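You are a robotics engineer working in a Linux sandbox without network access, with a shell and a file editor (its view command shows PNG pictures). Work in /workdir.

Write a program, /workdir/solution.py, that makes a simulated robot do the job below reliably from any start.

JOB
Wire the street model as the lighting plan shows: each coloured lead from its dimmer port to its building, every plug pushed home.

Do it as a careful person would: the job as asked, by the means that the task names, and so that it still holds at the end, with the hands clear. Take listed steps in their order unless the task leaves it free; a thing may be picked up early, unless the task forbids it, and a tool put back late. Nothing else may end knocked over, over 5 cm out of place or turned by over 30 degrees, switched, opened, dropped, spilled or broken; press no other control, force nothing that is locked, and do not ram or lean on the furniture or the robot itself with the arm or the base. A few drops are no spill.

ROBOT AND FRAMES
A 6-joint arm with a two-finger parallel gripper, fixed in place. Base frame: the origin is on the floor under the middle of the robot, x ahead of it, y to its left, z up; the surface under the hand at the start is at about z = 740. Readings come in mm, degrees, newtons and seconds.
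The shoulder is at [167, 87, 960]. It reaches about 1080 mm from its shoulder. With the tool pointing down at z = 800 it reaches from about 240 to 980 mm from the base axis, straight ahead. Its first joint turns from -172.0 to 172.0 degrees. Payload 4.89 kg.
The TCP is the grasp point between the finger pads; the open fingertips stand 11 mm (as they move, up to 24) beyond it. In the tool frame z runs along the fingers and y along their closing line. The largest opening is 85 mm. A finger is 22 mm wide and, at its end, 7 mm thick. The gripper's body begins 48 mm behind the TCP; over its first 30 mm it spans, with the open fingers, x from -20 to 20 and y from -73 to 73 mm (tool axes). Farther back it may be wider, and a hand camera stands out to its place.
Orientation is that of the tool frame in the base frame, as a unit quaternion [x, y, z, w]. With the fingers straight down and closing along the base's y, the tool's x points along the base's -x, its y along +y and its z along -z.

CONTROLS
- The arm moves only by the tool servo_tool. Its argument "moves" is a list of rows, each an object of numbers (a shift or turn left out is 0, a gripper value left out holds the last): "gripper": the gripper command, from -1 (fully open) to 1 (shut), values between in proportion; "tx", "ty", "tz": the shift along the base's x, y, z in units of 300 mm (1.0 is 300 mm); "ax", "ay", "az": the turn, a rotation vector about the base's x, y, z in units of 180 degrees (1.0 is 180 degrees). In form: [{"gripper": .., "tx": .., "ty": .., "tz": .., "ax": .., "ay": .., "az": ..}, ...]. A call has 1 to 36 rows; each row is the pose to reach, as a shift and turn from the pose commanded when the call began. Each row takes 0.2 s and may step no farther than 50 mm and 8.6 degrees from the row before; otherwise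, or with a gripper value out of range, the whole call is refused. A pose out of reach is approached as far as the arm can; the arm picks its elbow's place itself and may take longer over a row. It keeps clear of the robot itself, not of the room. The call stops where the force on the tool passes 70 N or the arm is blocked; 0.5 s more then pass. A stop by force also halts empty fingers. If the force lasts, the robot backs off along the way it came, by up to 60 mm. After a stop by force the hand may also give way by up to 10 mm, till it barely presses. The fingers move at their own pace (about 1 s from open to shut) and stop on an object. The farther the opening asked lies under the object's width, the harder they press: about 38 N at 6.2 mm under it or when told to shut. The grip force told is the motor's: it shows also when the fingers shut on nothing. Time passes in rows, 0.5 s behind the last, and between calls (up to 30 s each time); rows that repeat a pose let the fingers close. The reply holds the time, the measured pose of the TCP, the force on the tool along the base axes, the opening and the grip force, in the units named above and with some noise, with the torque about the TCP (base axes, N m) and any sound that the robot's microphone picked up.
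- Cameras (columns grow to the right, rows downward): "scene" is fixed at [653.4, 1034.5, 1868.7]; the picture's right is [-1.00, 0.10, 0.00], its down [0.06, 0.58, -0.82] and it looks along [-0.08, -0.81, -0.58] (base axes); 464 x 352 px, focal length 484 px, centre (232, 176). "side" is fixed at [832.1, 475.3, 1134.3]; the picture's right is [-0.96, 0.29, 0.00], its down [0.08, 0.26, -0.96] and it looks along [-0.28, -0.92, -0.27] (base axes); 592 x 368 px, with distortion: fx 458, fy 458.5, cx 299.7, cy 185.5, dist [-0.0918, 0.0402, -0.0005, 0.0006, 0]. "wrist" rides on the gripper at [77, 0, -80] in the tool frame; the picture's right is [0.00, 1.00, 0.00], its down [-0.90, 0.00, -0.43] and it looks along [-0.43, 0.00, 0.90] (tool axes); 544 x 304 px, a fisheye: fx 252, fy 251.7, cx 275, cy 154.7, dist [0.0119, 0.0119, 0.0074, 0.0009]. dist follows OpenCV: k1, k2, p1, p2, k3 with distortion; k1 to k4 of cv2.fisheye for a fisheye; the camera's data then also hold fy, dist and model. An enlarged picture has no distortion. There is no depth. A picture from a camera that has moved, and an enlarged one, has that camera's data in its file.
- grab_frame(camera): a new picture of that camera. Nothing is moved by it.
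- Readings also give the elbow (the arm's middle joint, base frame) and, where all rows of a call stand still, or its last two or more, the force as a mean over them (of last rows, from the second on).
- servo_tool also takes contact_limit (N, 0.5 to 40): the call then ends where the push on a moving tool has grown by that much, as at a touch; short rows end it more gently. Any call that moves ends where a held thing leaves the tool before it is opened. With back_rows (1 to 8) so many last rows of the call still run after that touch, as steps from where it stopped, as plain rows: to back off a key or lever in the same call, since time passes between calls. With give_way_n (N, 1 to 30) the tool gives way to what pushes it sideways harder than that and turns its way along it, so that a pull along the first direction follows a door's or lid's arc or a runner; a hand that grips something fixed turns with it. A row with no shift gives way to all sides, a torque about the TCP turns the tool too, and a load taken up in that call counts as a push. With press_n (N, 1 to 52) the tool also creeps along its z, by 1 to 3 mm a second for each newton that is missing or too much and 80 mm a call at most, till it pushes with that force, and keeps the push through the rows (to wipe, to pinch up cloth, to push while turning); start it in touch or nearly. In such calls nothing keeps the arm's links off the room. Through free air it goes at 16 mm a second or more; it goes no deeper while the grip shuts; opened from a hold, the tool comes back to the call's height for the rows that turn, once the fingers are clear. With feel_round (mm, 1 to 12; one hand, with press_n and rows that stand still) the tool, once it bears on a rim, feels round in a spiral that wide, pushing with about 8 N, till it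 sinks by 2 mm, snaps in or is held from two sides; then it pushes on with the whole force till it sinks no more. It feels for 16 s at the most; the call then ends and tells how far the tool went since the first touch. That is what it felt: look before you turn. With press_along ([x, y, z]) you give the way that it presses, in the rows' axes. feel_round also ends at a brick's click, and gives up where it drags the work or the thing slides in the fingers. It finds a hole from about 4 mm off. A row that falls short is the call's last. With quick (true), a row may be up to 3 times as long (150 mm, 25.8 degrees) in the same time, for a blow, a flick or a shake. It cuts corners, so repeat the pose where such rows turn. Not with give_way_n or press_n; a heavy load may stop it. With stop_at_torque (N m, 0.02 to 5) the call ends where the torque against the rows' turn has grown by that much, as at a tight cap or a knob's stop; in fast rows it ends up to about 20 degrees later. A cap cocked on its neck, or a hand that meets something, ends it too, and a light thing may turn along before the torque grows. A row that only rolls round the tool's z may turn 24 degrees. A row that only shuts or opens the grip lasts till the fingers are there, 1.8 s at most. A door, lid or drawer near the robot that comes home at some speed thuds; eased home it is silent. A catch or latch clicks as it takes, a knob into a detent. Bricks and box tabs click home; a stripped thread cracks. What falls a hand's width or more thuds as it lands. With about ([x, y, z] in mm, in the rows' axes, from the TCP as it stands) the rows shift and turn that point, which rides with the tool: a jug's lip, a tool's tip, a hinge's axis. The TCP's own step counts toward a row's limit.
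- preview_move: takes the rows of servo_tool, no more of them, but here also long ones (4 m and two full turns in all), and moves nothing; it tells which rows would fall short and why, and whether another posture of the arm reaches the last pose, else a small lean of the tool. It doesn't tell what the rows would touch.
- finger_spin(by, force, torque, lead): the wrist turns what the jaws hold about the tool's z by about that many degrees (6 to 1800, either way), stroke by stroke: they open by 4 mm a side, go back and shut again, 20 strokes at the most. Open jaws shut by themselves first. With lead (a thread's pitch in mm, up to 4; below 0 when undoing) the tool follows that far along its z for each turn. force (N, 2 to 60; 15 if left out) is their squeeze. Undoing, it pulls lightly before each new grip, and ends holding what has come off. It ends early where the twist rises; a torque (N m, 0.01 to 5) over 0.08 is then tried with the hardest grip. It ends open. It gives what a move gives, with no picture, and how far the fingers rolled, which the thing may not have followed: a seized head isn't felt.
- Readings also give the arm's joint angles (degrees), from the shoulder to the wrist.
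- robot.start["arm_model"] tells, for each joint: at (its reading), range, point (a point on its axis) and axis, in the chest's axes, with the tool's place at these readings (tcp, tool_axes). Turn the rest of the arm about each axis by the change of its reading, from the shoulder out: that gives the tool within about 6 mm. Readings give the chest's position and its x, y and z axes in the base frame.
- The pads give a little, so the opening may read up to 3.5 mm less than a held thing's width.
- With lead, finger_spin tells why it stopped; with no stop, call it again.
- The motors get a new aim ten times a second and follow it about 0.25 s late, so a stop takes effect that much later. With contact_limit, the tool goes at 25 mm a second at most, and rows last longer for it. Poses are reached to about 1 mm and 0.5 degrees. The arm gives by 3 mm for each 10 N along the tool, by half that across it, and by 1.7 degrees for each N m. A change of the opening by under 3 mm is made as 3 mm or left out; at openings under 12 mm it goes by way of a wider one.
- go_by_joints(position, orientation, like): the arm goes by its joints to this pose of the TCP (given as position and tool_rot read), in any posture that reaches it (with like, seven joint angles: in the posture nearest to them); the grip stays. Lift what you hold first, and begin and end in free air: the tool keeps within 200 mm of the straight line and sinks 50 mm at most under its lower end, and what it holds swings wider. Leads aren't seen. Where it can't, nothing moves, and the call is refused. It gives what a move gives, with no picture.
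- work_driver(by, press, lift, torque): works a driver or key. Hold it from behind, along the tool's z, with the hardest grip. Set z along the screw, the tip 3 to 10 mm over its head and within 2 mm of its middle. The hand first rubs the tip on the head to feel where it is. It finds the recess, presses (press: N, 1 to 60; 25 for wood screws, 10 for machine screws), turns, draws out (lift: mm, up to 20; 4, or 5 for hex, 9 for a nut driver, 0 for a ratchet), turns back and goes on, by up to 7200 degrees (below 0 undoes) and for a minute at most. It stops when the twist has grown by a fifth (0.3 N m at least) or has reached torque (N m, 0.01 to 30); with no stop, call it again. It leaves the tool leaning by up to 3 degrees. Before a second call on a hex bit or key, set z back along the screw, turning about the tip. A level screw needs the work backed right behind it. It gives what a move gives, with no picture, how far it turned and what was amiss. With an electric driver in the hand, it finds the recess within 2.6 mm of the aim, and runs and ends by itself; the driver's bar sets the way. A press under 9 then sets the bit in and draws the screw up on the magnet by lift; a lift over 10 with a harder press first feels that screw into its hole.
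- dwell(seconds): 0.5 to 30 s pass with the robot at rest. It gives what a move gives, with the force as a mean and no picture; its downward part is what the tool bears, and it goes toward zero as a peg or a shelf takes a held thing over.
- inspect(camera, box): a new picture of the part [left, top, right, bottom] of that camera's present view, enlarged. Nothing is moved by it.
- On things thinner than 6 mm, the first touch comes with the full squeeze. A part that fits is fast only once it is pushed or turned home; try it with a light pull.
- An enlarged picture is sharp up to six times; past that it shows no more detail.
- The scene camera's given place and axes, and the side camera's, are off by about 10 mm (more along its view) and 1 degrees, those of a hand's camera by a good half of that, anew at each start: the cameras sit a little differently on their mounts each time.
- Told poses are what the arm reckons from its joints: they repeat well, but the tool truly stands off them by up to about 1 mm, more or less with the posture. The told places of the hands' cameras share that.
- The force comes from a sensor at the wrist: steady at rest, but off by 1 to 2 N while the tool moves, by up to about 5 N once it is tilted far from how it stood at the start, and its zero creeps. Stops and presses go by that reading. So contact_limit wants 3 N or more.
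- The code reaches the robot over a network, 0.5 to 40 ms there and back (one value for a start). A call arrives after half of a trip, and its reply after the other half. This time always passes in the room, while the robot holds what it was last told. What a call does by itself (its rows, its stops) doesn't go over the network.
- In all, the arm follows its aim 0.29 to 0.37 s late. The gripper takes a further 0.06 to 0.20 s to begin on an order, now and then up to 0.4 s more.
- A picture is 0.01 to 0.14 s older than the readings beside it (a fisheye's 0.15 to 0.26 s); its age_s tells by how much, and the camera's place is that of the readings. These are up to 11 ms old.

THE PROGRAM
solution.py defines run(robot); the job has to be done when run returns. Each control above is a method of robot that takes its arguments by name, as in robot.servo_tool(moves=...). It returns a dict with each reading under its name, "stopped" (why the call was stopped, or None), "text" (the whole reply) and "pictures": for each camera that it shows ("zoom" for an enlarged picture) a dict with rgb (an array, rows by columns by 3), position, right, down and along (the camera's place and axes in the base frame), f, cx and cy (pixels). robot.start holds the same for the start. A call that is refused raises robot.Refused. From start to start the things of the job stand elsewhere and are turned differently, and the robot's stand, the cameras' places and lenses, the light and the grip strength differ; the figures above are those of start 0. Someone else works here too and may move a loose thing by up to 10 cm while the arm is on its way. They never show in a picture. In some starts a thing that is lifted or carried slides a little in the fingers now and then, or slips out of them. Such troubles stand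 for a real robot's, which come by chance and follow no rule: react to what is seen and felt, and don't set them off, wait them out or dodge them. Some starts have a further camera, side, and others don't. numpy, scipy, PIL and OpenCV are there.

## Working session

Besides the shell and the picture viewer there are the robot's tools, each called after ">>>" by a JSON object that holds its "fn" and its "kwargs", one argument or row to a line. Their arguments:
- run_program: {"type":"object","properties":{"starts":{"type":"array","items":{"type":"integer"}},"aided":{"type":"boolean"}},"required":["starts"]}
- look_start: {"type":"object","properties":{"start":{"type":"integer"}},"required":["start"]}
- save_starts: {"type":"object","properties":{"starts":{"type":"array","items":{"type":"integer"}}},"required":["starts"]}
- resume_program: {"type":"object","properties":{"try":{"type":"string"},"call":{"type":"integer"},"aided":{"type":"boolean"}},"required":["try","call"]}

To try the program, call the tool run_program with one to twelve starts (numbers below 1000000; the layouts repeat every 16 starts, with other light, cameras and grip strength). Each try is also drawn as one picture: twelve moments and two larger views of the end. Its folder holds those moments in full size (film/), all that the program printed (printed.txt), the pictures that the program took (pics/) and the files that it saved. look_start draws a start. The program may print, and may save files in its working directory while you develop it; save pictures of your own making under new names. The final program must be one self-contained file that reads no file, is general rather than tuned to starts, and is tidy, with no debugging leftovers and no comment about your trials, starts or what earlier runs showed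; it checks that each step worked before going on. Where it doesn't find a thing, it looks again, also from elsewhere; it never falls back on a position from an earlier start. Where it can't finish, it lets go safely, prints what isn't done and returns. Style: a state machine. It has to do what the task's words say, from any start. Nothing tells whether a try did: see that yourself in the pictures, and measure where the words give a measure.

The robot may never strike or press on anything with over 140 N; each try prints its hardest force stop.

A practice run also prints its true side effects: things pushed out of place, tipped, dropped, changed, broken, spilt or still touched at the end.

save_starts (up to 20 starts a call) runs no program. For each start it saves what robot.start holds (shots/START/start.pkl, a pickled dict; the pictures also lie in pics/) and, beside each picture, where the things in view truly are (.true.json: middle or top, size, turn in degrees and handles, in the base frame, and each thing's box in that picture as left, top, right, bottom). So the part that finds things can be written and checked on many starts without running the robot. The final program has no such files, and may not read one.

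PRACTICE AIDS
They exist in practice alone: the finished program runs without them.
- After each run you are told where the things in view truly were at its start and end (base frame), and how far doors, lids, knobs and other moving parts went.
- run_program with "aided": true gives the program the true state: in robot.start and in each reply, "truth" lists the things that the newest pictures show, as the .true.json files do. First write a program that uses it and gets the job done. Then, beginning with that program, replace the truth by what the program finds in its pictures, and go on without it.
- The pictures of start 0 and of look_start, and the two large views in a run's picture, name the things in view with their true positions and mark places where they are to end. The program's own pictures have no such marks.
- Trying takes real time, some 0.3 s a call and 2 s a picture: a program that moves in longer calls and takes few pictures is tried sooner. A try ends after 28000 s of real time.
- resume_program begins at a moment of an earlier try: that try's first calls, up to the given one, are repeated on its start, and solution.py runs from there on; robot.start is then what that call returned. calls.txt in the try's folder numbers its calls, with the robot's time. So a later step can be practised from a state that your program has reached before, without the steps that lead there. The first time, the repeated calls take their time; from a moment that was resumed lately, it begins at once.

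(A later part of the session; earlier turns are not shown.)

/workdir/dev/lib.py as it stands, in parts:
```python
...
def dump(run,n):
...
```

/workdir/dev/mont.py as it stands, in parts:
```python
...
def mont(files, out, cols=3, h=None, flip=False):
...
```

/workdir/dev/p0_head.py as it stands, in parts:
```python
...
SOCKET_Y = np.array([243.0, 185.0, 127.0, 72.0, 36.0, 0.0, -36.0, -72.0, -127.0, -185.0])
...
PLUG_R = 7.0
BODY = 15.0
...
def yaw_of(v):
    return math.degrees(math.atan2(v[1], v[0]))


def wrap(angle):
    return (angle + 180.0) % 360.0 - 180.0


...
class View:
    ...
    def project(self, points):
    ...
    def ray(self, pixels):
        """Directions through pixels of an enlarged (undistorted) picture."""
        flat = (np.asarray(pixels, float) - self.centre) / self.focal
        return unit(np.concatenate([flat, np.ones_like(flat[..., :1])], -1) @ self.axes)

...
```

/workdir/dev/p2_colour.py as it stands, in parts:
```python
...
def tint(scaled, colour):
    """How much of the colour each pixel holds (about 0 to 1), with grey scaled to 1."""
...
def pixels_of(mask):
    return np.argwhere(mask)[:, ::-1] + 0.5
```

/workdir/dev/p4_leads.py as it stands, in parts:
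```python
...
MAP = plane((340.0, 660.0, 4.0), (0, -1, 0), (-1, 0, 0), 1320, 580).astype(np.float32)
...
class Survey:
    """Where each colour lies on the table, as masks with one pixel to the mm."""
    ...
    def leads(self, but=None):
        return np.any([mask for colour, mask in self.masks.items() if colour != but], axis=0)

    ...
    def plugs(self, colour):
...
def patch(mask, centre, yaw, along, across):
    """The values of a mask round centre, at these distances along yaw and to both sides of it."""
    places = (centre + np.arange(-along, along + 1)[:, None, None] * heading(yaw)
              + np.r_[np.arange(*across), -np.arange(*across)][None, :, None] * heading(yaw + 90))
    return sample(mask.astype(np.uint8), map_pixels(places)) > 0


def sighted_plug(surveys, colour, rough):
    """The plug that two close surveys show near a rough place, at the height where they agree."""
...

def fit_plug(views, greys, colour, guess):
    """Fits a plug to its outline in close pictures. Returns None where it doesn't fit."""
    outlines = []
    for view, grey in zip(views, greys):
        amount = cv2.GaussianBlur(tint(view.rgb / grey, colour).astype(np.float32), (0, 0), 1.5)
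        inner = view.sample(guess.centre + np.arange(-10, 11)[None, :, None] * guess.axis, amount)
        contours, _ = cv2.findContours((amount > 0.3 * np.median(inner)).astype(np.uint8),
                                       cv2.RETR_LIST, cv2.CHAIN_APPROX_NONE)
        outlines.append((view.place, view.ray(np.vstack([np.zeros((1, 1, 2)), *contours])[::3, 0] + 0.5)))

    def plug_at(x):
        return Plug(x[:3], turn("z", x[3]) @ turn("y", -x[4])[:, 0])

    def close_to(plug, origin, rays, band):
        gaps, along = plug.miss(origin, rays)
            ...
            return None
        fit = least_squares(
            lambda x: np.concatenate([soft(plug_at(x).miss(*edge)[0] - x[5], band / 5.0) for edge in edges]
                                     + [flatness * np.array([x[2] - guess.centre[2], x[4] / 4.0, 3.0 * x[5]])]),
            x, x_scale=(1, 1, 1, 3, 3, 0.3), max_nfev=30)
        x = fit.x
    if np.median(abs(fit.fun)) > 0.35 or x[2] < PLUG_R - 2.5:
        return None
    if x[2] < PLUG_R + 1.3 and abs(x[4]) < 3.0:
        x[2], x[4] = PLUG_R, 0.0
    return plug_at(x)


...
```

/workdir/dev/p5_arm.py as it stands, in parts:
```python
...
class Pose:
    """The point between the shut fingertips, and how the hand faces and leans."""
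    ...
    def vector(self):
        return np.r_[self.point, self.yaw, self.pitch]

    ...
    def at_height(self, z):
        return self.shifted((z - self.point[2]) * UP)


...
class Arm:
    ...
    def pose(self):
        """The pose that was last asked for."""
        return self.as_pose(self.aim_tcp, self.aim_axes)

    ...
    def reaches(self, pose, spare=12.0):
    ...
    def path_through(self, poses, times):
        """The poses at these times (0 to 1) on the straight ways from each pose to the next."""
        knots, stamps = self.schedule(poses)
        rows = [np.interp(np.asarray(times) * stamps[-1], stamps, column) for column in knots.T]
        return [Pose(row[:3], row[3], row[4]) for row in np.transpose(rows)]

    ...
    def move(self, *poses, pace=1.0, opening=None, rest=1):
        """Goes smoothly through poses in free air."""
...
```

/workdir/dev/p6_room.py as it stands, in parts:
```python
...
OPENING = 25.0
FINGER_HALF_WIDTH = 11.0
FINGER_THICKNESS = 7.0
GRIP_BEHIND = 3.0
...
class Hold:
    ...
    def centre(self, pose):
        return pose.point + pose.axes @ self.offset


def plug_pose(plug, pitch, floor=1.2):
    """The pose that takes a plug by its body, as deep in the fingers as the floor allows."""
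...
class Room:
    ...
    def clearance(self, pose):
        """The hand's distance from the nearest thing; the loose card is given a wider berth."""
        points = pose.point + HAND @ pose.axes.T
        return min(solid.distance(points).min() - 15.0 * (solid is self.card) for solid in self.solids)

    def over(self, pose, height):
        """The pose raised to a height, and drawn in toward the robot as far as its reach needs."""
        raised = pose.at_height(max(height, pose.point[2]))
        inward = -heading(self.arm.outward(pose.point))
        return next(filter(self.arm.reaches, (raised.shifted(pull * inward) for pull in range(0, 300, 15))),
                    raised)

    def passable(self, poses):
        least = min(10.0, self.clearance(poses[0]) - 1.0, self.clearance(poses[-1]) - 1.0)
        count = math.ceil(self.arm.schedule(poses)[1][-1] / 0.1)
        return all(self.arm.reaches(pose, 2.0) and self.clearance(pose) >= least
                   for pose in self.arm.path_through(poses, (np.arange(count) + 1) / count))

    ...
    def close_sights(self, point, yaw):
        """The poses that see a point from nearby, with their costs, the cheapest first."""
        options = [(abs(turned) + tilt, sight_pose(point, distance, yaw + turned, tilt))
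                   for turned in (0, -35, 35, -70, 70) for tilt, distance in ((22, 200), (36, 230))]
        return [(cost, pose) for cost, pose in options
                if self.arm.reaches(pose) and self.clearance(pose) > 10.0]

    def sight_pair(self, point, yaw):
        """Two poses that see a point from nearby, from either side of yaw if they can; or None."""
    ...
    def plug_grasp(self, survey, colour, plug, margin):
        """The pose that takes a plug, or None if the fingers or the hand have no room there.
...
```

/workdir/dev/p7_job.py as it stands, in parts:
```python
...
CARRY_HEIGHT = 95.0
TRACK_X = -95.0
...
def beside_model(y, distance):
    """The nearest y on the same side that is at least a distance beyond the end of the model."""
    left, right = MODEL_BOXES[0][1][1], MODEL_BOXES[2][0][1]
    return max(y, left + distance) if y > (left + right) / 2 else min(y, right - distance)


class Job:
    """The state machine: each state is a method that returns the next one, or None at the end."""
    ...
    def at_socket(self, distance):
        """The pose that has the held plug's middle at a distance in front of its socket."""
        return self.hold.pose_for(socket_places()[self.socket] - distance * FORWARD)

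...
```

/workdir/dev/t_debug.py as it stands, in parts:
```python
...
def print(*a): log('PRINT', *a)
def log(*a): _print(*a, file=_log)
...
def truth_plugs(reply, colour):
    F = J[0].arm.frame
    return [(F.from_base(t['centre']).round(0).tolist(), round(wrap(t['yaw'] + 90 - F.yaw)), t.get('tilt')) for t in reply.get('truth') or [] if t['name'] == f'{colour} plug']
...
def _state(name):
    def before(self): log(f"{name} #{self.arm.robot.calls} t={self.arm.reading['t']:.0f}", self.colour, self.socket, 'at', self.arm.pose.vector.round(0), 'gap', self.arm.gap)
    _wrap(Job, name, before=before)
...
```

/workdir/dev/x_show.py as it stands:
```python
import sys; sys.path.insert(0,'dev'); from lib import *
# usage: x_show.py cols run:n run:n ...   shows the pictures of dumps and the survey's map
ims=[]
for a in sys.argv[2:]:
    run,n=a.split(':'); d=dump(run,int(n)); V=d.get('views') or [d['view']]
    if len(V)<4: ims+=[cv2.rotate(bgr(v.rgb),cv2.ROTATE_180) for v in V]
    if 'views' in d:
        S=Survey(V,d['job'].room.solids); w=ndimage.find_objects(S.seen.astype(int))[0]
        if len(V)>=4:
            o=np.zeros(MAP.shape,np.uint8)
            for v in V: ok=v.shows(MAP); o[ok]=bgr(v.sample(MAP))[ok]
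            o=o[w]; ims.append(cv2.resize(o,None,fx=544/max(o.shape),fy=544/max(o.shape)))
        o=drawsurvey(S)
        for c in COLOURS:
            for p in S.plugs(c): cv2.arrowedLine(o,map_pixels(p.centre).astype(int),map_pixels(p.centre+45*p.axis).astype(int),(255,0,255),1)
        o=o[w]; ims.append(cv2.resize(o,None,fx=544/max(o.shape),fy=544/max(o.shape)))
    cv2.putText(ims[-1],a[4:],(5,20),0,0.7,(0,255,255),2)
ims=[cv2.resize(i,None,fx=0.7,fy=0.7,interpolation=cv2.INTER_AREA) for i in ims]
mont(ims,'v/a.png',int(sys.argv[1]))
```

```bash
cd /workdir && tail -3 runs/017_start5/log.txt | cut -c1-200; ls runs/015_start0 | head -20; grep -h "survey d" runs/017_start5/log.txt | sed -n '14,19p' | cut -c1-200; python3 dev/x_show.py 3 017_start5:40 017_start0:38 017_start0:33
```

```text
find_other_end #243 t=437 green 6 at [  1. -36. 210.   0. -11.] gap 25.3
  survey d40 1 {'green': [([-45.0, 312.0], 68)]}
unplug #245 t=441 green 9 at [-74. 234. 301.   0.  -1.] gap 25.3
calls.txt
d001_survey.pkl
d002_survey.pkl
d003_hand.pkl
d004_hand.pkl
d005_survey.pkl
d006_survey.pkl
d007_survey.pkl
d008_survey.pkl
d009_survey.pkl
d010_survey.pkl
d011_survey.pkl
d012_survey.pkl
d013_survey.pkl
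d014_survey.pkl
d015_survey.pkl
d016_survey.pkl
d017_survey.pkl
d018_survey.pkl
d019_hand.pkl
  survey d22 1 {'yellow': []}
  survey d23 4 {'yellow': [([69.0, -242.0], 16), ([67.0, -296.0], 24)]}
  survey d24 1 {'yellow': [([67.0, -296.0], 24), ([71.0, -241.0], 16)]}
  survey d25 1 {'yellow': [([70.0, -242.0], 16), ([67.0, -295.0], 24)]}
  survey d28 1 {'yellow': [([-37.0, -297.0], -44)]}
  survey d29 1 {'yellow': [([-37.0, -298.0], -44)]}
```

View /workdir/v/a.png

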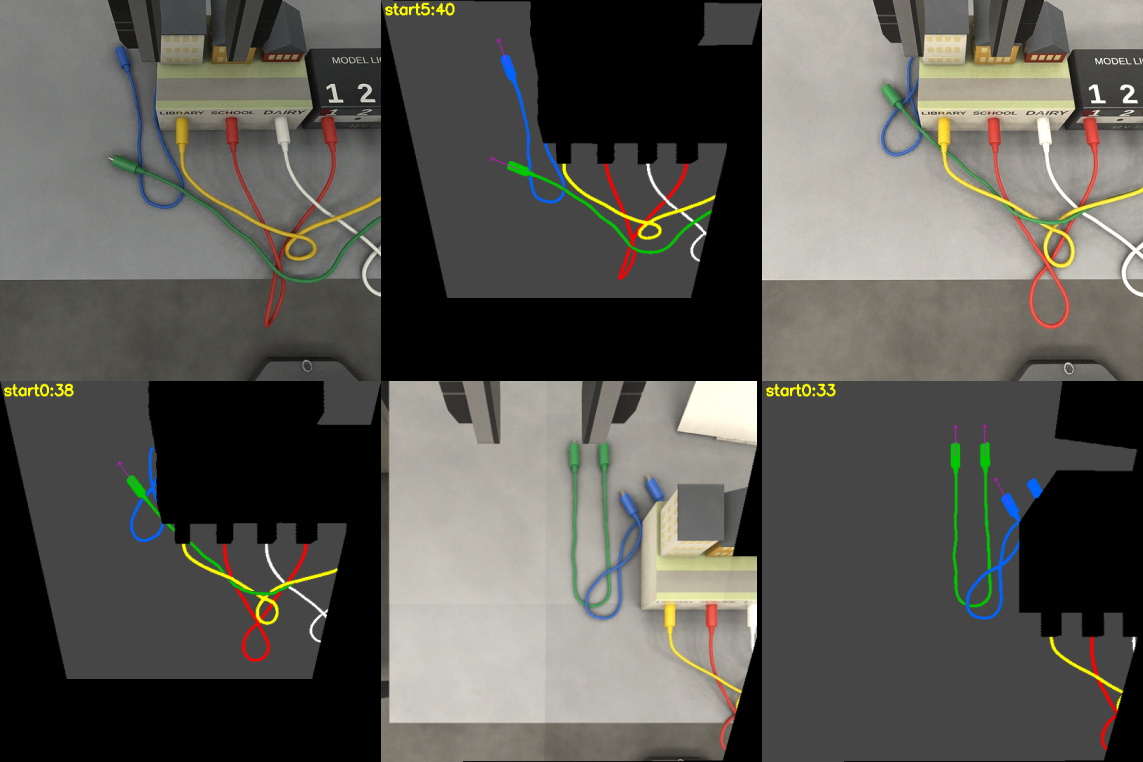

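```bash
cd /workdir && cat > dev/x_take.py <<'E'
import sys; sys.path.insert(0,'dev'); from lib import *
run,n=sys.argv[1].split(':'); d=dump(run,int(n)); job=d['job']; S=Survey(d['views'],job.room.solids); job.survey=S; room=job.room
for colour in sys.argv[2:]:
  for plug in S.plugs(colour):
    place = S.at_height(plug.centre - GRIP_BEHIND * plug.axis, MAP[0, 0, 2]); yaw=yaw_of(plug.axis)
    beside = (PLUG_R + 5, OPENING / 2 + FINGER_THICKNESS + 1)
    print(colour,plug.centre,yaw,'covered',patch(S.leads(but=colour), place, yaw, BODY - 2, (0, 4)).sum(),'bodies',patch(S.bodies, place, yaw, FINGER_HALF_WIDTH, beside).sum(),'others',patch(S.leads(but=colour), place, yaw, FINGER_HALF_WIDTH + 1, (0, beside[1])).sum())
    for pitch in (0,5,14):
        p=plug_pose(plug,pitch); print(pitch,job.arm.reaches(p,16),job.arm.reaches(p.at_height(35)),round(room.clearance(p),1),room.passable([p,room.over(p,190)]))
    print('grasp',room.plug_grasp(S,colour,plug,8.0),'sights',len(room.close_sights(plug.centre,yaw)),room.sight_pair(plug.centre,yaw) is not None)
E
python3 dev/x_take.py 017_start5:40 green; python3 dev/x_take.py 017_start0:38 green; cat runs/015_start0/printed.txt | tail -5; ls runs/015_start0 | grep -v pkl
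```

```text
green [-44.8 312.4   7. ] 68.0 covered 0 bodies 0 others 49
0 True True 5.5 True
5 True True 5.6 True
14 True True 5.8 True
grasp None sights 10 True
green [ 49.5 313.4   7. ] 36.0 covered 0 bodies 0 others 13
0 True True 0.0 True
5 True True 0.0 True
14 True True 0.0 True
grasp None sights 7 True
not done: 1 of the red lead's plugs aren't in
not done: 2 of the blue lead's plugs aren't in
not done: 2 of the green lead's plugs aren't in
not done: 1 of the white lead's plugs aren't in
filled 4 {'red': 10, 'white': 10, 'green': 10, 'blue': 10} cpu 33
calls.txt
film
film.png
log.txt
pics
printed.txt
solution.py
```

```bash
cd /workdir && cat dev/t_tow.py; cat runs/016*/printed.txt | cut -c1-200 | head -90
```

```text
import pickle
np.set_printoptions(precision=0, suppress=True, linewidth=200)
def run(robot):
    job = Job(robot); arm = job.arm; room = job.room
    out = open('log.txt', 'w', buffering=1)
    job.find_model()
    FR = {}
    arm.move(sight_pose(np.array([0, 0, SOCKET_Z]), 220, 0, 50).at_height(400))
    job.measure_model()
    room.card = Solid((200, -300, 0), (450, 300, 270))
    def plugs(c, pic=True):
        r = robot.grab_frame(camera='wrist') if pic else arm.reading
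        return [Plug(arm.frame.from_base(t['centre']), heading(t['yaw'] + 90 - arm.frame.yaw)) for t in r['truth'] if t['name'] == c + ' plug']
    room.go(sight_pose(np.array([50, -400, 0]), 540, 0, 15), opening=OPENING)
    P = plugs('red')
    A = min(P, key=lambda p: p.centre[1]); A = Plug(A.centre * (1, 1, 0) + 7 * UP, A.axis)
    pose = plug_pose(A, 5)
    room.go(pose.shifted(20 * UP)); arm.move(pose, pace=0.3); arm.grip(0); hold = Hold.of(A, arm.measured)
    print('gap', arm.gap, file=out)
    def track(to, step=60):
        a = arm.pose
        n = max(1, int(np.linalg.norm(to.point - a.point) / step))
        for p in arm.path_through([a, to], (np.arange(n) + 1) / n):
            arm.move(p, pace=0.5, rest=0)
            r = robot.grab_frame(camera='scene')
            Q = [(arm.frame.from_base(t['centre']), wrap(t['yaw'] + 90 - arm.frame.yaw), t['tilt']) for t in r['truth'] if t['name'] == 'red plug']
            Q = [q for q in Q if np.linalg.norm(q[0] - p.point) > 20]
            L = [t['corners'] for t in r['truth'] if t['name'] == 'red model lead' and 'corners' in t]
            print(p.vector[:4], *[(q[0], round(q[1]), q[2], round(np.linalg.norm((q[0] - p.point)[:2]))) for q in Q], L and arm.frame.from_base(L[0])[:, 0].min().round(), file=out)
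    H = HEIGHT
    y = A.centre[1]
    track(arm.pose.at_height(H), 100)
    track(Pose(np.array([-110, y + 40, H]), 0, 5))
    track(Pose(np.array([-110, 72, min(H, 130)]), 0, 5))
    track(hold.pose_for(np.array([-35, 72, 38.])))
Traceback (most recent call last):
  File "solution.py", line 1349, in run
    track(arm.pose.at_height(H), 100)
    ~~~~~^^^^^^^^^^^^^^^^^^^^^^^^^^^^
  File "solution.py", line 1341, in track
    arm.move(p, pace=0.5, rest=0)
    ~~~~~~~~^^^^^^^^^^^^^^^^^^^^^
  File "solution.py", line 710, in move
    raise Trouble(f"the arm was stopped: {stopped}")
<run_path>.Trouble: the arm was stopped: out of reach
```

```bash
cd /workdir && cat > dev/t_hoist.py <<'E'

def tow(self):
    arm, room = self.arm, self.room
    def rep(tag):
        r = arm.robot.grab_frame(camera='scene')
        Q = [q for q in truth_plugs(r, self.colour) if np.linalg.norm(np.array(q[0]) - arm.pose.point) > 25]
        log('  H', tag, arm.pose.vector.round(0), Q)
    port = SOCKET_Y[self.socket]
    side = np.sign(self.plug.centre[1])
    y = beside_model(port + side * 400.0, 110.0)
    top = Pose(np.array([-10.0, y, 490.0]), 0.0, self.hold.pitch)
    rep('start')
    a = arm.pose
    for p in arm.path_through([a, top], (np.arange(4) + 1) / 4):
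        arm.move(room.over(p, 0), pace=0.4, rest=0); rep('up')
    arm.robot.dwell(seconds=1.5); rep('rest')
    end = self.at_socket(-TRACK_X).at_height(CARRY_HEIGHT)
    for ang in (8, 16, 30, 50, 70, 90):
        s, c = math.sin(math.radians(ang)), math.cos(math.radians(ang))
        f = ang / 90
        pt = top.point + (end.point - top.point) * np.array([s, s, 0.5 * (1 - c) + 0.5 * f])
        arm.move(Pose(pt, 0.0, self.hold.pitch), pace=0.4, rest=0); rep('down')
    self.parked = y - side * 40
    return self.carry
Job.tow = tow
_state('tow')
E
cat dev/build.sh; dev/build.sh dev/t_debug.py dev/t_hoist.py
```

```text
#!/bin/sh
# usage: build.sh [extra files]
cd /workdir; cat dev/p[0-9]*_*.py "$@" > solution.py; python3 -m py_compile solution.py && date
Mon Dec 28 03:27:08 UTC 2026
```

>>> {"fn": "run_program", "kwargs": {
  "starts": [0,5],
  "aided": true
}}

```text
start 0: the program ran to its end; ended at 410 s after 251 calls; force stops 0; side effects: none; picture: runs/018_start0/film.png
truly, at the start (base frame, mm): red model lead middle [199.0, -564.0, 743.0]; red plug middle [282.0, -662.0, 747.0], turned -149.0 degrees; red plug middle [245.0, -685.0, 747.0], turned -149.0 degrees; blue model lead middle [748.0, -223.0, 744.0]; blue plug middle [803.0, -291.0, 747.0], turned -105.0 degrees; blue plug middle [791.0, -334.0, 747.0], turned -105.0 degrees; yellow model lead middle [328.0, -574.0, 743.0]; yellow plug middle [404.0, -681.0, 747.0], turned -158.0 degrees; yellow plug middle [363.0, -697.0, 747.0], turned -158.0 degrees; green model lead middle [804.0, -213.0, 743.0]; green plug middle [911.0, -285.0, 747.0], turned -134.0 degrees; green plug middle [881.0, -317.0, 747.0], turned -134.0 degrees; white model lead middle [64.0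, -735.0, 743.0]; white plug middle [189.0, -768.0, 747.0], turned -115.0 degrees; white plug middle [170.0, -808.0, 747.0], turned -115.0 degrees
truly, at the end (base frame, mm): red model lead middle [486.0, -209.0, 753.0]; red plug middle [528.0, -327.0, 778.0], turned -135.0 degrees; red plug middle [608.0, -247.0, 778.0], turned -135.0 degrees; blue model lead middle [748.0, -223.0, 744.0]; blue plug middle [803.0, -291.0, 747.0], turned -105.0 degrees; blue plug middle [791.0, -334.0, 747.0], turned -105.0 degrees; yellow model lead middle [304.0, -351.0, 790.0]; yellow plug middle [195.0, -483.0, 760.0], turned 43.0 degrees; yellow plug middle [477.0, -378.0, 778.0], turned -135.0 degrees; green model lead middle [804.0, -213.0, 743.0]; green plug middle [911.0, -285.0, 747.0], turned -134.0 degrees; green plug middle [881.0, -317.0, 747.0], turned -134.0 degrees; white model lead middle [427.0, -290.0, 757.0]; white plug middle [426.0, -428.0, 779.0], turned -135.0 degrees; white plug middle [567.0, -288.0, 778.0], turned -135.0 degrees
EXIT
filled 5 {'yellow': 3} cpu 20

start 5: the program ran to its end; ended at 240 s after 146 calls; force stops 0; side effects: street white lead a is still touched; picture: runs/018_start5/film.png
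truly, at the start (base frame, mm): red model lead middle [318.0, -732.0, 743.0]; red plug middle [426.0, -802.0, 747.0], turned -132.0 degrees; red plug middle [397.0, -834.0, 747.0], turned -132.0 degrees; blue model lead middle [691.0, -181.0, 743.0]; blue plug middle [800.0, -238.0, 747.0], turned -116.0 degrees; blue plug middle [781.0, -278.0, 747.0], turned -116.0 degrees; yellow model lead middle [326.0, -560.0, 743.0]; yellow plug middle [424.0, -647.0, 747.0], turned -148.0 degrees; yellow plug middle [387.0, -670.0, 747.0], turned -148.0 degrees; green model lead middle [812.0, -177.0, 743.0]; green plug middle [891.0, -275.0, 747.0], turned -143.0 degrees; white model lead middle [158.0, -736.0, 743.0]; white plug middle [279.0, -781.0, 747.0], turned -120.0 degrees; white plug middle [257.0, -819.0, 747.0], turned -120.0 degrees
truly, at the end (base frame, mm): red model lead middle [495.0, -200.0, 757.0]; red plug middle [608.0, -247.0, 778.0], turned 46.0 degrees; red plug middle [528.0, -327.0, 778.0], turned -135.0 degrees; blue model lead middle [691.0, -181.0, 743.0]; blue plug middle [800.0, -238.0, 747.0], turned -116.0 degrees; yellow model lead middle [326.0, -561.0, 743.0]; yellow plug middle [424.0, -647.0, 747.0], turned -148.0 degrees; yellow plug middle [387.0, -670.0, 747.0], turned -148.0 degrees; green model lead middle [812.0, -177.0, 743.0]; green plug middle [891.0, -275.0, 747.0], turned -143.0 degrees; white model lead middle [268.0, -366.0, 739.0]; white plug middle [405.0, -406.0, 776.0], turned -135.0 degrees; white plug middle [244.0, -525.0, 747.0], turned -175.0 degrees; lighting plan middle [710.0, -678.0, 872.0], turned -151.0 degrees
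EXIT
filled 2 {'white': 1} cpu 11
```

```bash
cd /workdir && cut -c1-220 runs/018_start0/log.txt | grep -E "^(shift|recover|unplug|PRINT)|  H |gaps|fit|press_n|shifted"; echo; cut -c1-260 runs/018_start5/log.txt | grep -E "^(shift|recover|unplug|PRINT)|  H |gaps|fit|press_n|shifted|inhand|#.*contact_limit': 24"
```

```text
  fit (array([  48.7, -338.7,    7. ]), -14.3, 0.0) truth [([49.0, -338.0, 7.0], -14, 90), ([39.0, -380.0, 7.0], -14, 90)]
  H start [  46. -338.   95.  -14.    5.] [([37.0, -383.0, 7.0], -14, 90)]
  H up [  32. -336.  194.  -11.    5.] [([37.0, -388.0, 7.0], -14, 90)]
  H up [  18. -333.  292.   -7.    5.] [([35.0, -393.0, 7.0], 163, 90)]
  H up [   4. -331.  391.   -4.    5.] [([-179.0, -338.0, -0.0], -174, 14)]
  H up [ -10. -328.  490.   -0.    5.] [([-40.0, -349.0, 71.0], -174, 8)]
  H rest [ -10. -328.  490.   -0.    5.] [([-148.0, -324.0, 80.0], -180, 9)]
  H down [ -22. -272.  471.   -0.    5.] [([-45.0, -270.0, 51.0], -175, 8)]
  H down [ -34. -218.  447.   -0.    5.] [([-71.0, -225.0, 29.0], -170, 1)]
  H down [ -54. -128.  398.    0.    5.] [([-127.0, -198.0, 21.0], -180, 36)]
  H down [-77. -22. 310.  -0.   5.] [([-127.0, -190.0, 14.0], 179, 60)]
  H down [-92.  48. 206.  -0.   5.] [([-125.0, -183.0, 13.0], -128, 62)]
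  H down [-98.  72.  95.   0.   5.] [([-91.0, -212.0, 7.0], -58, 90)]
  gaps {3: 0.0} [([-14.0, 73.0, 38.0], 0, 90), ([-88.0, -210.0, 7.0], -58, 90)]
  fit (array([ -88.3, -211. ,    7. ]), -58.0, 0.0) truth [([-14.0, 73.0, 38.0], 0, 90), ([-88.0, -210.0, 7.0], -58, 90)]
  gaps {1: 0.0} [([-14.0, 73.0, 38.0], 0, 90), ([-14.0, 186.0, 38.0], 0, 90)]
  fit (array([  57.6, -478.8,    8.8]), 19.9, 5.4) truth [([58.0, -479.0, 7.0], 20, 90), ([73.0, -520.0, 7.0], 20, 90)]
  H start [  55. -479.   95.   20.    5.] [([74.0, -523.0, 7.0], 20, 90)]
  H up [  39. -478.  194.   15.    4.] [([77.0, -528.0, 7.0], 14, 90)]
  H up [  23. -476.  292.   10.    2.] [([77.0, -529.0, 7.0], -179, 90)]
  H up [   6. -474.  391.    5.    1.] [([-181.0, -500.0, 5.0], -167, 22)]
  H up [ -20. -461.  490.   -0.   -0.] [([-28.0, -460.0, 77.0], -178, 11)]
  H rest [ -20. -461.  490.   -0.   -0.] [([-160.0, -469.0, 86.0], 178, 9)]
  H down [ -22. -416.  471.    0.   -0.] [([-74.0, -424.0, 55.0], -179, 4)]
  H down [ -34. -362.  447.    0.   -0.] [([-44.0, -359.0, 33.0], -178, 10)]
  H down [ -54. -272.  398.    0.   -0.] [([-91.0, -328.0, 21.0], 179, 36)]
  H down [ -78. -166.  310.    0.   -0.] [([-91.0, -318.0, 14.0], -172, 60)]
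  H down [-93. -96. 206.   0.  -0.] [([-89.0, -315.0, 13.0], -120, 62)]
  H down [-98. -72.  95.   0.  -0.] [([-66.0, -320.0, 13.0], -73, 62)]
    #144 {'press_n': 40.0, 'feel_round': 5.0} [-15.9 -71.4  34.7] F [-2.4 -0.6  0.5] gap 13.9 ['the tool went since the first touch: [10.1, -10.6, 3.2]', 'heard: snap', 'stopped in row 3: it sank and bears again, or is h
  gaps {7: 0.25} [([-16.0, -72.0, 39.0], 1, 86), ([-74.0, -292.0, 7.0], -43, 90)]
  fit (array([ -74. , -293. ,    8.4]), -43.1, 0.5) truth [([-16.0, -72.0, 39.0], 1, 86), ([-74.0, -292.0, 7.0], -43, 90)]
    #170 {'press_n': 40.0, 'feel_round': 5.0} [-14.7 127.5  33. ] F [-1.6  0.1  0.2] gap 13.6 ['the tool went since the first touch: [11.2, -10.3, 0.9]', 'heard: snap', 'stopped in row 3: it sank and bears again, or is h
  gaps {2: 0.0} [([-15.0, -71.0, 39.0], 0, 88), ([-14.0, 128.0, 38.0], 0, 90)]
  fit (array([ 130.2, -306.5,    7. ]), -23.3, 0.0) truth [([148.0, -265.0, 7.0], -23, 90), ([131.0, -306.0, 7.0], -23, 90)]
  H start [ 128. -306.   95.  -23.    5.] []
  H up [  93. -329.  194.  -17.    5.] []
  H up [  59. -353.  292.  -12.    5.] []
  H up [  24. -376.  391.   -6.    5.] []
  H up [ -10. -400.  490.    0.    5.] [([-78.0, -398.0, 72.0], -176, 3)]
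  H rest [ -10. -400.  490.    0.    5.] [([-109.0, -417.0, 74.0], -175, 4)]
  H down [ -22. -344.  471.    0.    5.] []
  H down [ -34. -290.  447.    0.    5.] [([-89.0, -282.0, 27.0], -177, 5)]
  H down [ -54. -200.  398.    0.    5.] []
  H down [-77. -94. 310.  -0.   5.] []
  H down [-92. -24. 206.   0.   5.] []
  H down [-97.  -0.  95.   0.   5.] []
  gaps {5: -0.25} [([-14.0, 1.0, 38.0], 0, 90)]
  fit (array([-145.6, -266.8,   24.2]), -49.1, -19.2) truth [([-139.0, -273.0, 20.0], 178, 40), ([-14.0, 1.0, 38.0], 0, 90)]
PRINT pick: the yellow plug can't be taken where it was seen
recover #231 t=371 yellow 0 at [-132. -244.  122. -107.   20.] gap 25.5
  fit (array([-145.3, -267.4,   23.7]), -49.3, -21.0) truth [([-139.0, -273.0, 20.0], 178, 40), ([-14.0, 1.0, 38.0], 0, 90)]
PRINT pick: the yellow plug can't be taken where it was seen
recover #239 t=387 yellow 0 at [-131. -245.  122. -107.   20.] gap 25.5
  fit (array([-145.1, -267.6,   23.5]), -49.1, -21.5) truth [([-139.0, -273.0, 20.0], 178, 40), ([-14.0, 1.0, 38.0], 0, 90)]
PRINT pick: the yellow plug can't be taken where it was seen
recover #247 t=403 yellow 0 at [-131. -245.  122. -107.   20.] gap 25.5
unplug #251 t=410 yellow 0 at [ -74. -360.  301.   -0.   -1.] gap 25.5

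  fit (array([ 251.3, -379.2,    7. ]), 2.6, 0.0) truth [([248.0, -337.0, 7.0], 3, 90), ([251.0, -380.0, 7.0], 3, 90)]
  inhand d4 [-2.3 -0.  -2.6] 0.0 centre [ 251.3 -379.1   97.7] truth [([248.0, -332.0, 7.0], 2, 90), ([250.0, -379.0, 98.0], 3, 90)]
  H start [ 249. -379.   95.    3.    0.] [([248.0, -332.0, 7.0], 2, 90)]
  H up [ 184. -366.  194.    2.    0.] [([248.0, -327.0, 7.0], 2, 90)]
  H up [ 119. -353.  292.    1.    0.] [([248.0, -320.0, 7.0], -178, 90)]
  H up [  55. -341.  391.    1.    0.] [([-142.0, -356.0, 19.0], -137, 42)]
  H up [ -10. -328.  490.    0.    0.] [([-32.0, -322.0, 69.0], 172, 9)]
  H rest [ -10. -328.  490.    0.    0.] [([-128.0, -331.0, 74.0], 176, 6)]
  H down [ -22. -272.  471.    0.    0.] [([-78.0, -268.0, 48.0], 173, 4)]
  H down [ -34. -218.  447.    0.    0.] [([-67.0, -201.0, 25.0], 174, 7)]
  H down [ -54. -128.  398.   -0.    0.] [([-124.0, -204.0, 18.0], 163, 48)]
  H down [-77. -22. 310.  -0.   0.] [([-131.0, -200.0, 14.0], 97, 61)]
  H down [-92.  48. 206.   0.   0.] [([-136.0, -192.0, 13.0], 25, 62)]
  H down [-97.  72.  95.   0.   0.] [([-138.0, -172.0, 7.0], -81, 90)]
  inhand d5 [-2.3 -0.  -2.6] 0.0 centre [-36.4  72.   37.6] truth [([-136.0, -171.0, 7.0], -81, 90), ([-37.0, 72.0, 37.0], 0, 90)]
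    #65 {'contact_limit': 24.0} [-16.7  71.4  35.7] F [-17.5  -3.4   3.6] gap 14.1 ['heard: snap']
  gaps {3: 0.0} [([-134.0, -170.0, 7.0], 101, 90), ([-15.0, 71.0, 38.0], 0, 90)]
  fit (array([-133.4, -170. ,    7. ]), -79.4, 0.0) truth [([-134.0, -170.0, 7.0], 101, 90), ([-15.0, 71.0, 38.0], 0, 90)]
  inhand d9 [-2.6  0.  -4.8] 4.9 centre [-133.9 -169.5   99.5] truth [([-134.0, -169.0, 99.0], 101, 90), ([-15.0, 71.0, 38.0], 0, 90)]
  inhand d10 [-2.6  0.  -4.8] 4.9 centre [-36.3 185.2  37.2] truth [([-36.0, 185.0, 37.0], -179, 90), ([-15.0, 71.0, 38.0], 0, 90)]
    #91 {'contact_limit': 24.0} [-17.8 184.4  33. ] F [-20.6  -2.4   3.4] gap 14.1 ['heard: snap']
  gaps {1: -0.25} [([-15.0, 185.0, 38.0], -179, 90), ([-15.0, 71.0, 38.0], 0, 90)]
  fit (array([ 130.3, -424.3,    8.7]), 14.5, 4.4) truth [([130.0, -426.0, 7.0], 15, 90), ([141.0, -468.0, 7.0], 15, 90)]
  inhand d14 [-2.6  0.  -6. ] 0.7 centre [ 130.2 -424.4  100.6] truth [([130.0, -424.0, 99.0], 14, 90), ([141.0, -471.0, 7.0], 15, 90)]
  H start [ 128. -425.   95.   14.    5.] [([141.0, -471.0, 7.0], 15, 90)]
  H up [  94. -436.  194.   11.    4.] [([143.0, -476.0, 7.0], 14, 90)]
  H up [  59. -448.  292.    7.    3.] [([143.0, -480.0, 7.0], -174, 90)]
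  H up [  25. -460.  391.    4.    2.] [([12.0, -482.0, 21.0], -131, 35)]
  H up [ -20. -461.  490.    0.    1.] [([-97.0, -467.0, 75.0], -180, 1)]
  H rest [ -20. -461.  490.    0.    1.] [([-46.0, -471.0, 74.0], -179, 9)]
  H down [ -22. -416.  471.    0.    1.] [([-119.0, -416.0, 56.0], 178, 3)]
  H down [ -34. -362.  447.    0.    1.] [([-115.0, -368.0, 32.0], 179, 0)]
  H down [ -54. -272.  398.   -0.    1.] [([-81.0, -345.0, 20.0], -178, 37)]
  H down [ -77. -166.  310.   -0.    1.] [([-80.0, -336.0, 14.0], -168, 60)]
  H down [-92. -96. 206.   0.   1.] [([-81.0, -325.0, 13.0], -118, 62)]
  H down [-97. -72.  95.   0.   1.] [([-79.0, -296.0, 13.0], -74, 63)]
  inhand d15 [-2.6  0.  -6. ] 0.7 centre [-36.4 -71.9  37.4] truth [([-38.0, -71.0, 36.0], 1, 86), ([-76.0, -269.0, 7.0], -40, 90)]
    #143 {'contact_limit': 24.0} [-26.  -72.   31.4] F [-1.6  0.2 -0.7] gap 13.7 ["stopped in row 12: the force on the tool changed by as much as was asked; the commanded pose now lies on the row's line, as far along as the tool got"]
    #144 {'press_n': 40.0, 'feel_round': 5.0} [-16.2 -72.6  36.8] F [-4.1  0.3 -0.2] gap 13.7 ['the tool went since the first touch: [9.4, -9.9, 4.8]', 'stopped in row 3: it sank and bears again, or is held from two sides; the commanded pose is now the measure
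PRINT plug_in: the white plug didn't go home
recover #146 t=240 white 7 at [-42. -72.  32.  -0.   1.] gap 13.7
```

View /workdir/runs/018_start0/film.png

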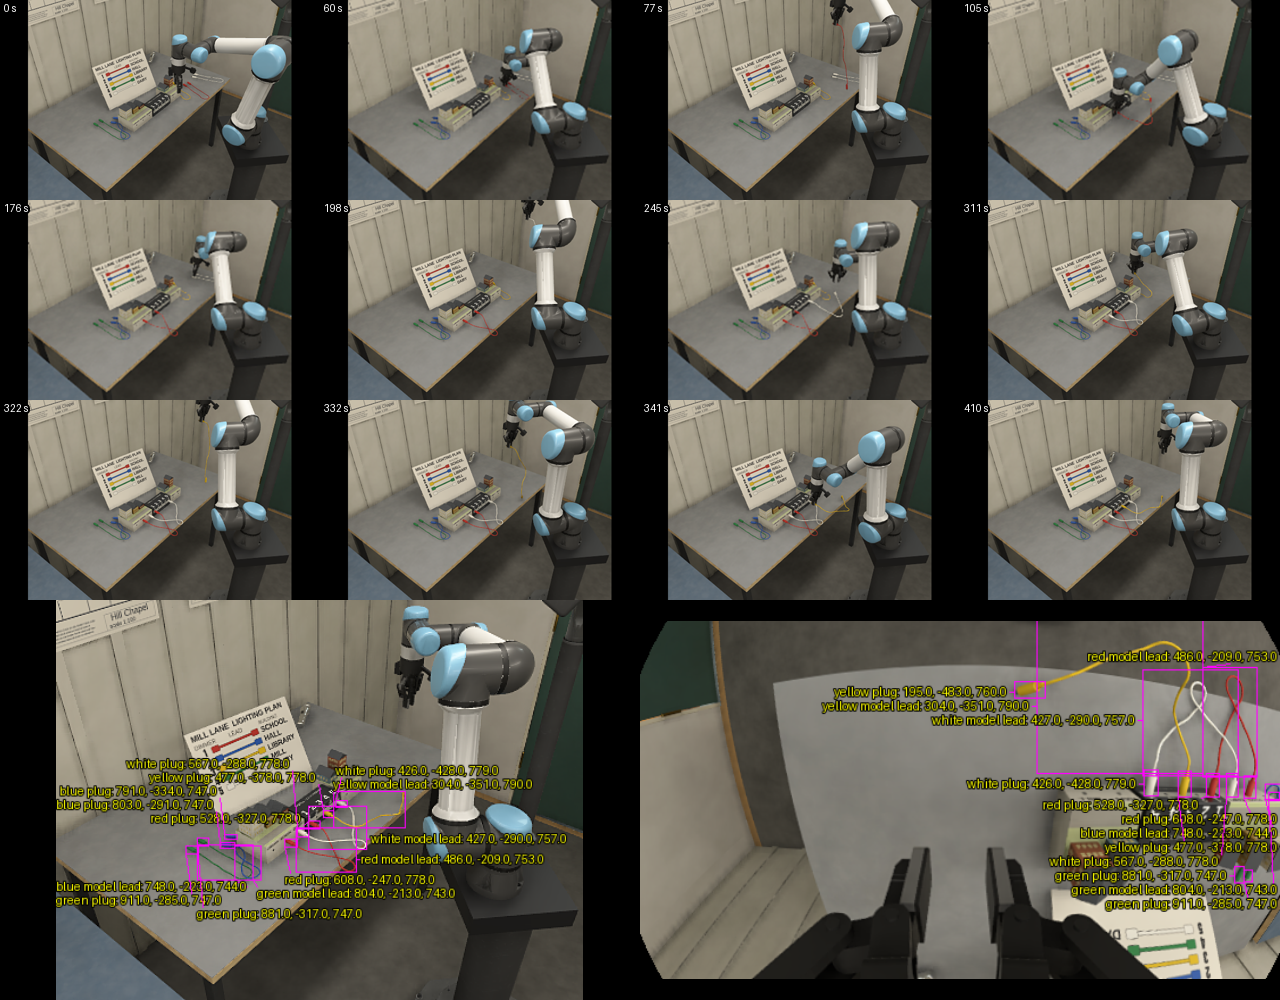

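```bash
cd /workdir && cat > dev/x_white.py <<'E'
import sys; sys.path.insert(0,'dev'); from lib import *
ims=[]
for run,ns,tr in (('017_start0',(12,13),(58,-479,20)),('017_start5',(12,13),(130,-426,15)),('017_start6',(27,28),(-24,-271,-25))):
    for n in ns:
        d=dump(run,n); v=d['views'][0]; S=Survey([v],d['job'].room.solids)
        c=np.array([tr[0],tr[1],7.]); p=v.project(c).astype(int)
        crop=bgr(v.rgb)[max(p[1]-110,0):p[1]+110,max(p[0]-110,0):p[0]+110]
        am=cv2.GaussianBlur(tint(v.rgb/S.grey,'white').astype(np.float32),(0,0),1.5)[max(p[1]-110,0):p[1]+110,max(p[0]-110,0):p[0]+110]
        ims+=[cv2.resize(crop,(300,300)),cv2.resize(cv2.cvtColor(np.clip(am*127+127,0,255).astype(np.uint8),cv2.COLOR_GRAY2BGR),(300,300))]
mont(ims,'v/a.png',4)
E
python3 dev/x_white.py
```

```text
(no output)
```

View /workdir/v/a.png

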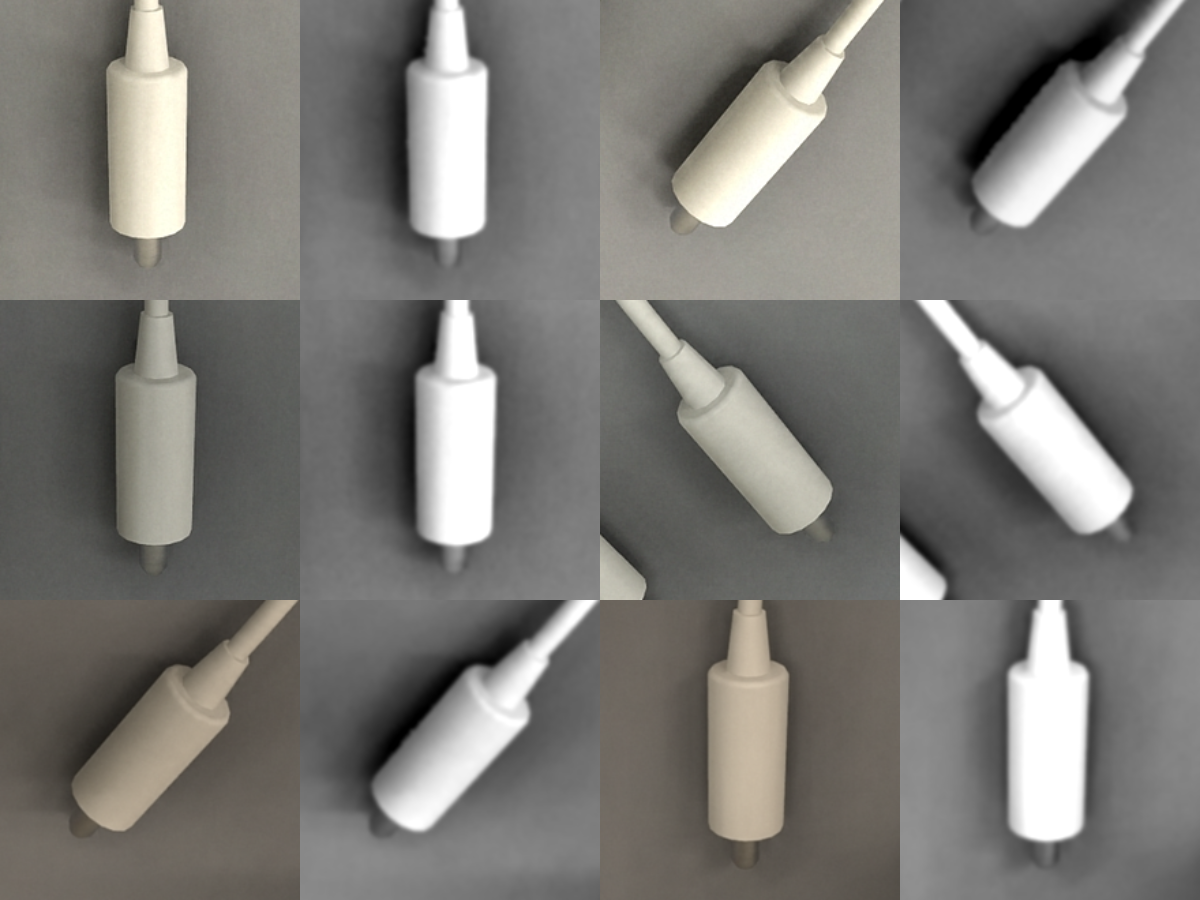

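```bash
cd /workdir && python3 - <<'E'
import re
s=open('dev/p4_leads.py').read()
old=s[s.index("        contours, _ = cv2.findContours((amount > 0.3"):s.index("    def plug_at(x):")]
new='''        level = np.clip(100.0 + 100.0 * amount / max(np.median(inner), 0.3), 0, 255).astype(np.uint8)
        outlines.append((view.place, view.ray(pixels_of(cv2.Canny(level, 30, 60, L2gradient=True))[::3])))

'''
s=s.replace(old,new)
open('dev/p4_leads.py','w').write(s)
E
cat > dev/x_fit2.py <<'E'
import sys,re; sys.path.insert(0,'dev'); from lib import *
import time
rows=[]
for run in sys.argv[1:]:
    L=open(f'runs/{run}/log.txt').read().split('\n')
    for i,l in enumerate(L):
        if l.startswith('  fit') and 'survey' in L[i-1] and 'survey' in L[i-2]:
            ns=[int(re.search(r'survey d(\d+)',x).group(1)) for x in L[i-2:i]]
            truth=eval(l.split('truth')[1]); D=[dump(run,n) for n in ns]; c=D[0]['colour']
            V=[d['views'][0] for d in D]; S=[Survey([v],D[0]['job'].room.solids) for v in V]
            m=re.search(r'array\(\[(.*?)\]',l)
            if not m: print(run,ns,c,'no fit in run'); continue
            old=np.array(eval(m.group(1)))
            t=min(truth,key=lambda t:np.linalg.norm(np.array(t[0])-old))
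            g=sighted_plug(S,c,old); t0=time.process_time(); p=g and fit_plug(V,[s.grey for s in S],c,g)
            if p is None: print(run,ns,c,'NONE',g); continue
            print(run,ns,c.ljust(6),'new',p.centre-t[0],round(wrap(2*(yaw_of(p.axis)-t[1]))/2,1),round(math.degrees(math.asin(p.axis[2])),1),'| old',old-t[0],'| guess z',g.centre[2],'truth',t[0][2],t[2],round(time.process_time()-t0,1))
E
sed -i 's/    if x\[2\] < PLUG_R + 1.3 and abs(x\[4\]) < 3.0:/    if FLAT and x[2] < PLUG_R + 1.3 and abs(x[4]) < 3.0:/; s/^def fit_plug/FLAT=False\ndef fit_plug/' dev/p4_leads.py; python3 dev/x_fit2.py 017_start0 017_start5 017_start6 018_start0
```

```text
017_start0 [2, 3] red    new [-0.1 -0.8 -0.4] -0.3 0.3 | old [-0.1 -0.8  0. ] | guess z 7.0 truth 7.0 90 0.2
017_start0 [7, 8] red    new [-1.1 -1.9 -1.2] -0.5 0.3 | old [-1.1 -1.9  0. ] | guess z 7.0 truth 7.0 90 0.3
017_start0 [12, 13] white  new [ 0.1 -0.6 -1.1] 0.2 -0.7 | old [-0.5  0.2  2.1] | guess z 12.0 truth 7.0 90 0.8
017_start0 [17, 18] white  new [-0.7 -0.5 -0.3] -0.6 -0.8 | old [-1.  -0.2  0. ] | guess z 10.0 truth 7.0 90 0.8
017_start0 [22, 23] yellow new [-0.8 -1.5 -0.1] -0.5 0.6 | old [-0.8 -1.5  0. ] | guess z 7.0 truth 7.0 90 0.2
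017_start0 [27, 28] yellow new [-0.7 -1.6 -0.8] 0.8 -0.3 | old [-0.7 -1.6  0. ] | guess z 7.0 truth 7.0 90 0.4
017_start0 [34, 35] green  new [-0.2 -1.4 -0.7] 0.4 0.2 | old [-0.2 -1.2  0. ] | guess z 7.0 truth 7.0 90 0.4
017_start5 [2, 3] red    new [ 0.4  0.6 -0.7] -0.3 0.5 | old [0.3 0.7 0. ] | guess z 9.0 truth 7.0 90 0.4
017_start5 [7, 8] red    new [ 1.3  0.7 -0.5] -0.4 -0.0 | old [1.3 0.9 0. ] | guess z 7.0 truth 7.0 90 0.3
017_start5 [12, 13] white  new [ 0.6  1.  -0. ] -0.7 -1.3 | old [-0.1  1.7  1.7] | guess z 12.0 truth 7.0 90 0.8
017_start5 [17, 18] white  new [ 0.4  0.1 -0.1] 0.2 -0.6 | old [0.  0.7 1.5] | guess z 9.0 truth 7.0 90 0.9
017_start5 [24, 25] yellow new [0.2 0.8 0.1] 0.2 -0.8 | old [0.1 0.9 0. ] | guess z 7.0 truth 7.0 90 0.5
017_start5 [29, 30] yellow new [ 0.1 -0.1 -0.5] -0.3 0.1 | old [ 0.1 -0.1  0. ] | guess z 7.0 truth 7.0 90 0.4
017_start5 [36, 37] green  new [ 1.5  0.2 -0.5] -0.2 -0.1 | old [1.5 0.3 0. ] | guess z 7.0 truth 7.0 90 0.3
017_start6 [2, 3] yellow new [-0.4 -0.  -0.9] -0.1 -0.0 | old [-0.4  0.1  0. ] | guess z 8.0 truth 7.0 90 0.3
017_start6 [7, 8] yellow new [-0.7  0.1  0.5] 0.1 0.7 | old [-0.5  0.   0. ] | guess z 7.0 truth 7.0 90 0.3
017_start6 [12, 13] red    new [-0.4 -0.3 -0.7] -0.2 -0.3 | old [-0.5 -0.2  0. ] | guess z 7.0 truth 7.0 90 0.2
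017_start6 [17, 18] red    new [-0.8 -1.9 -0.5] 0.4 -0.2 | old [-0.9 -1.8  0. ] | guess z 7.0 truth 7.0 90 0.3
017_start6 [22, 23] white  new [-0.2 -0.8  0.1] -0.0 -1.2 | old [-0.6 -0.3  0. ] | guess z 10.0 truth 7.0 90 0.7
017_start6 [27, 28] white  new [-0.6 -0.5  0.8] -0.5 -0.1 | old [-0.7 -0.3  1.6] | guess z 11.0 truth 7.0 90 0.7
017_start6 [34, 35] blue   new [-0.1 -0.3  0. ] 0.4 0.4 | old [-0.2 -0.2  0. ] | guess z 7.0 truth 7.0 90 0.5
017_start6 [39, 40] blue   new [-0.7  0.8 -0.4] 0.5 -0.2 | old [-0.9  0.8  0. ] | guess z 7.0 truth 7.0 90 0.4
017_start6 [44, 45] green  new [-1.2 -0.3 -0.6] -0.3 0.0 | old [-1.4 -0.2  0. ] | guess z 10.0 truth 7.0 90 0.4
017_start6 [49, 50] green  new [ 0.2  0.6 -0.4] 0.2 0.5 | old [0.1 0.5 0. ] | guess z 7.0 truth 7.0 90 0.6
018_start0 [2, 3] red    new [-0.3 -0.8 -0.2] -0.3 0.7 | old [-0.3 -0.7  0. ] | guess z 9.0 truth 7.0 90 0.4
018_start0 [7, 8] red    new [-0.3 -1.1 -0.8] -0.0 0.0 | old [-0.3 -1.   0. ] | guess z 9.0 truth 7.0 90 0.4
018_start0 [12, 13] white  new [ 0.3 -0.7 -1.1] 0.4 -1.3 | old [-0.4  0.2  1.8] | guess z 12.0 truth 7.0 90 0.8
018_start0 [17, 18] white  new [ 0.2 -1.1  0.3] -0.0 -0.1 | old [ 0.  -1.   1.4] | guess z 9.0 truth 7.0 90 0.7
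018_start0 [22, 23] yellow new [-0.8 -0.6 -0.2] -0.3 0.0 | old [-0.8 -0.5  0. ] | guess z 7.0 truth 7.0 90 0.4
018_start0 [27, 28] yellow new [-7.4  8.   7.3] -45.1 -11.6 | old [-6.6  6.2  4.2] | guess z 21.0 truth 20.0 40 0.6
018_start0 [30, 31] yellow new [-6.8  7.1  6.8] -46.4 -15.0 | old [-6.3  5.6  3.7] | guess z 23.0 truth 20.0 40 0.6
018_start0 [33, 34] yellow new [-6.   5.7  3.6] -47.1 -21.6 | old [-6.1  5.4  3.5] | guess z 23.0 truth 20.0 40 0.7
```

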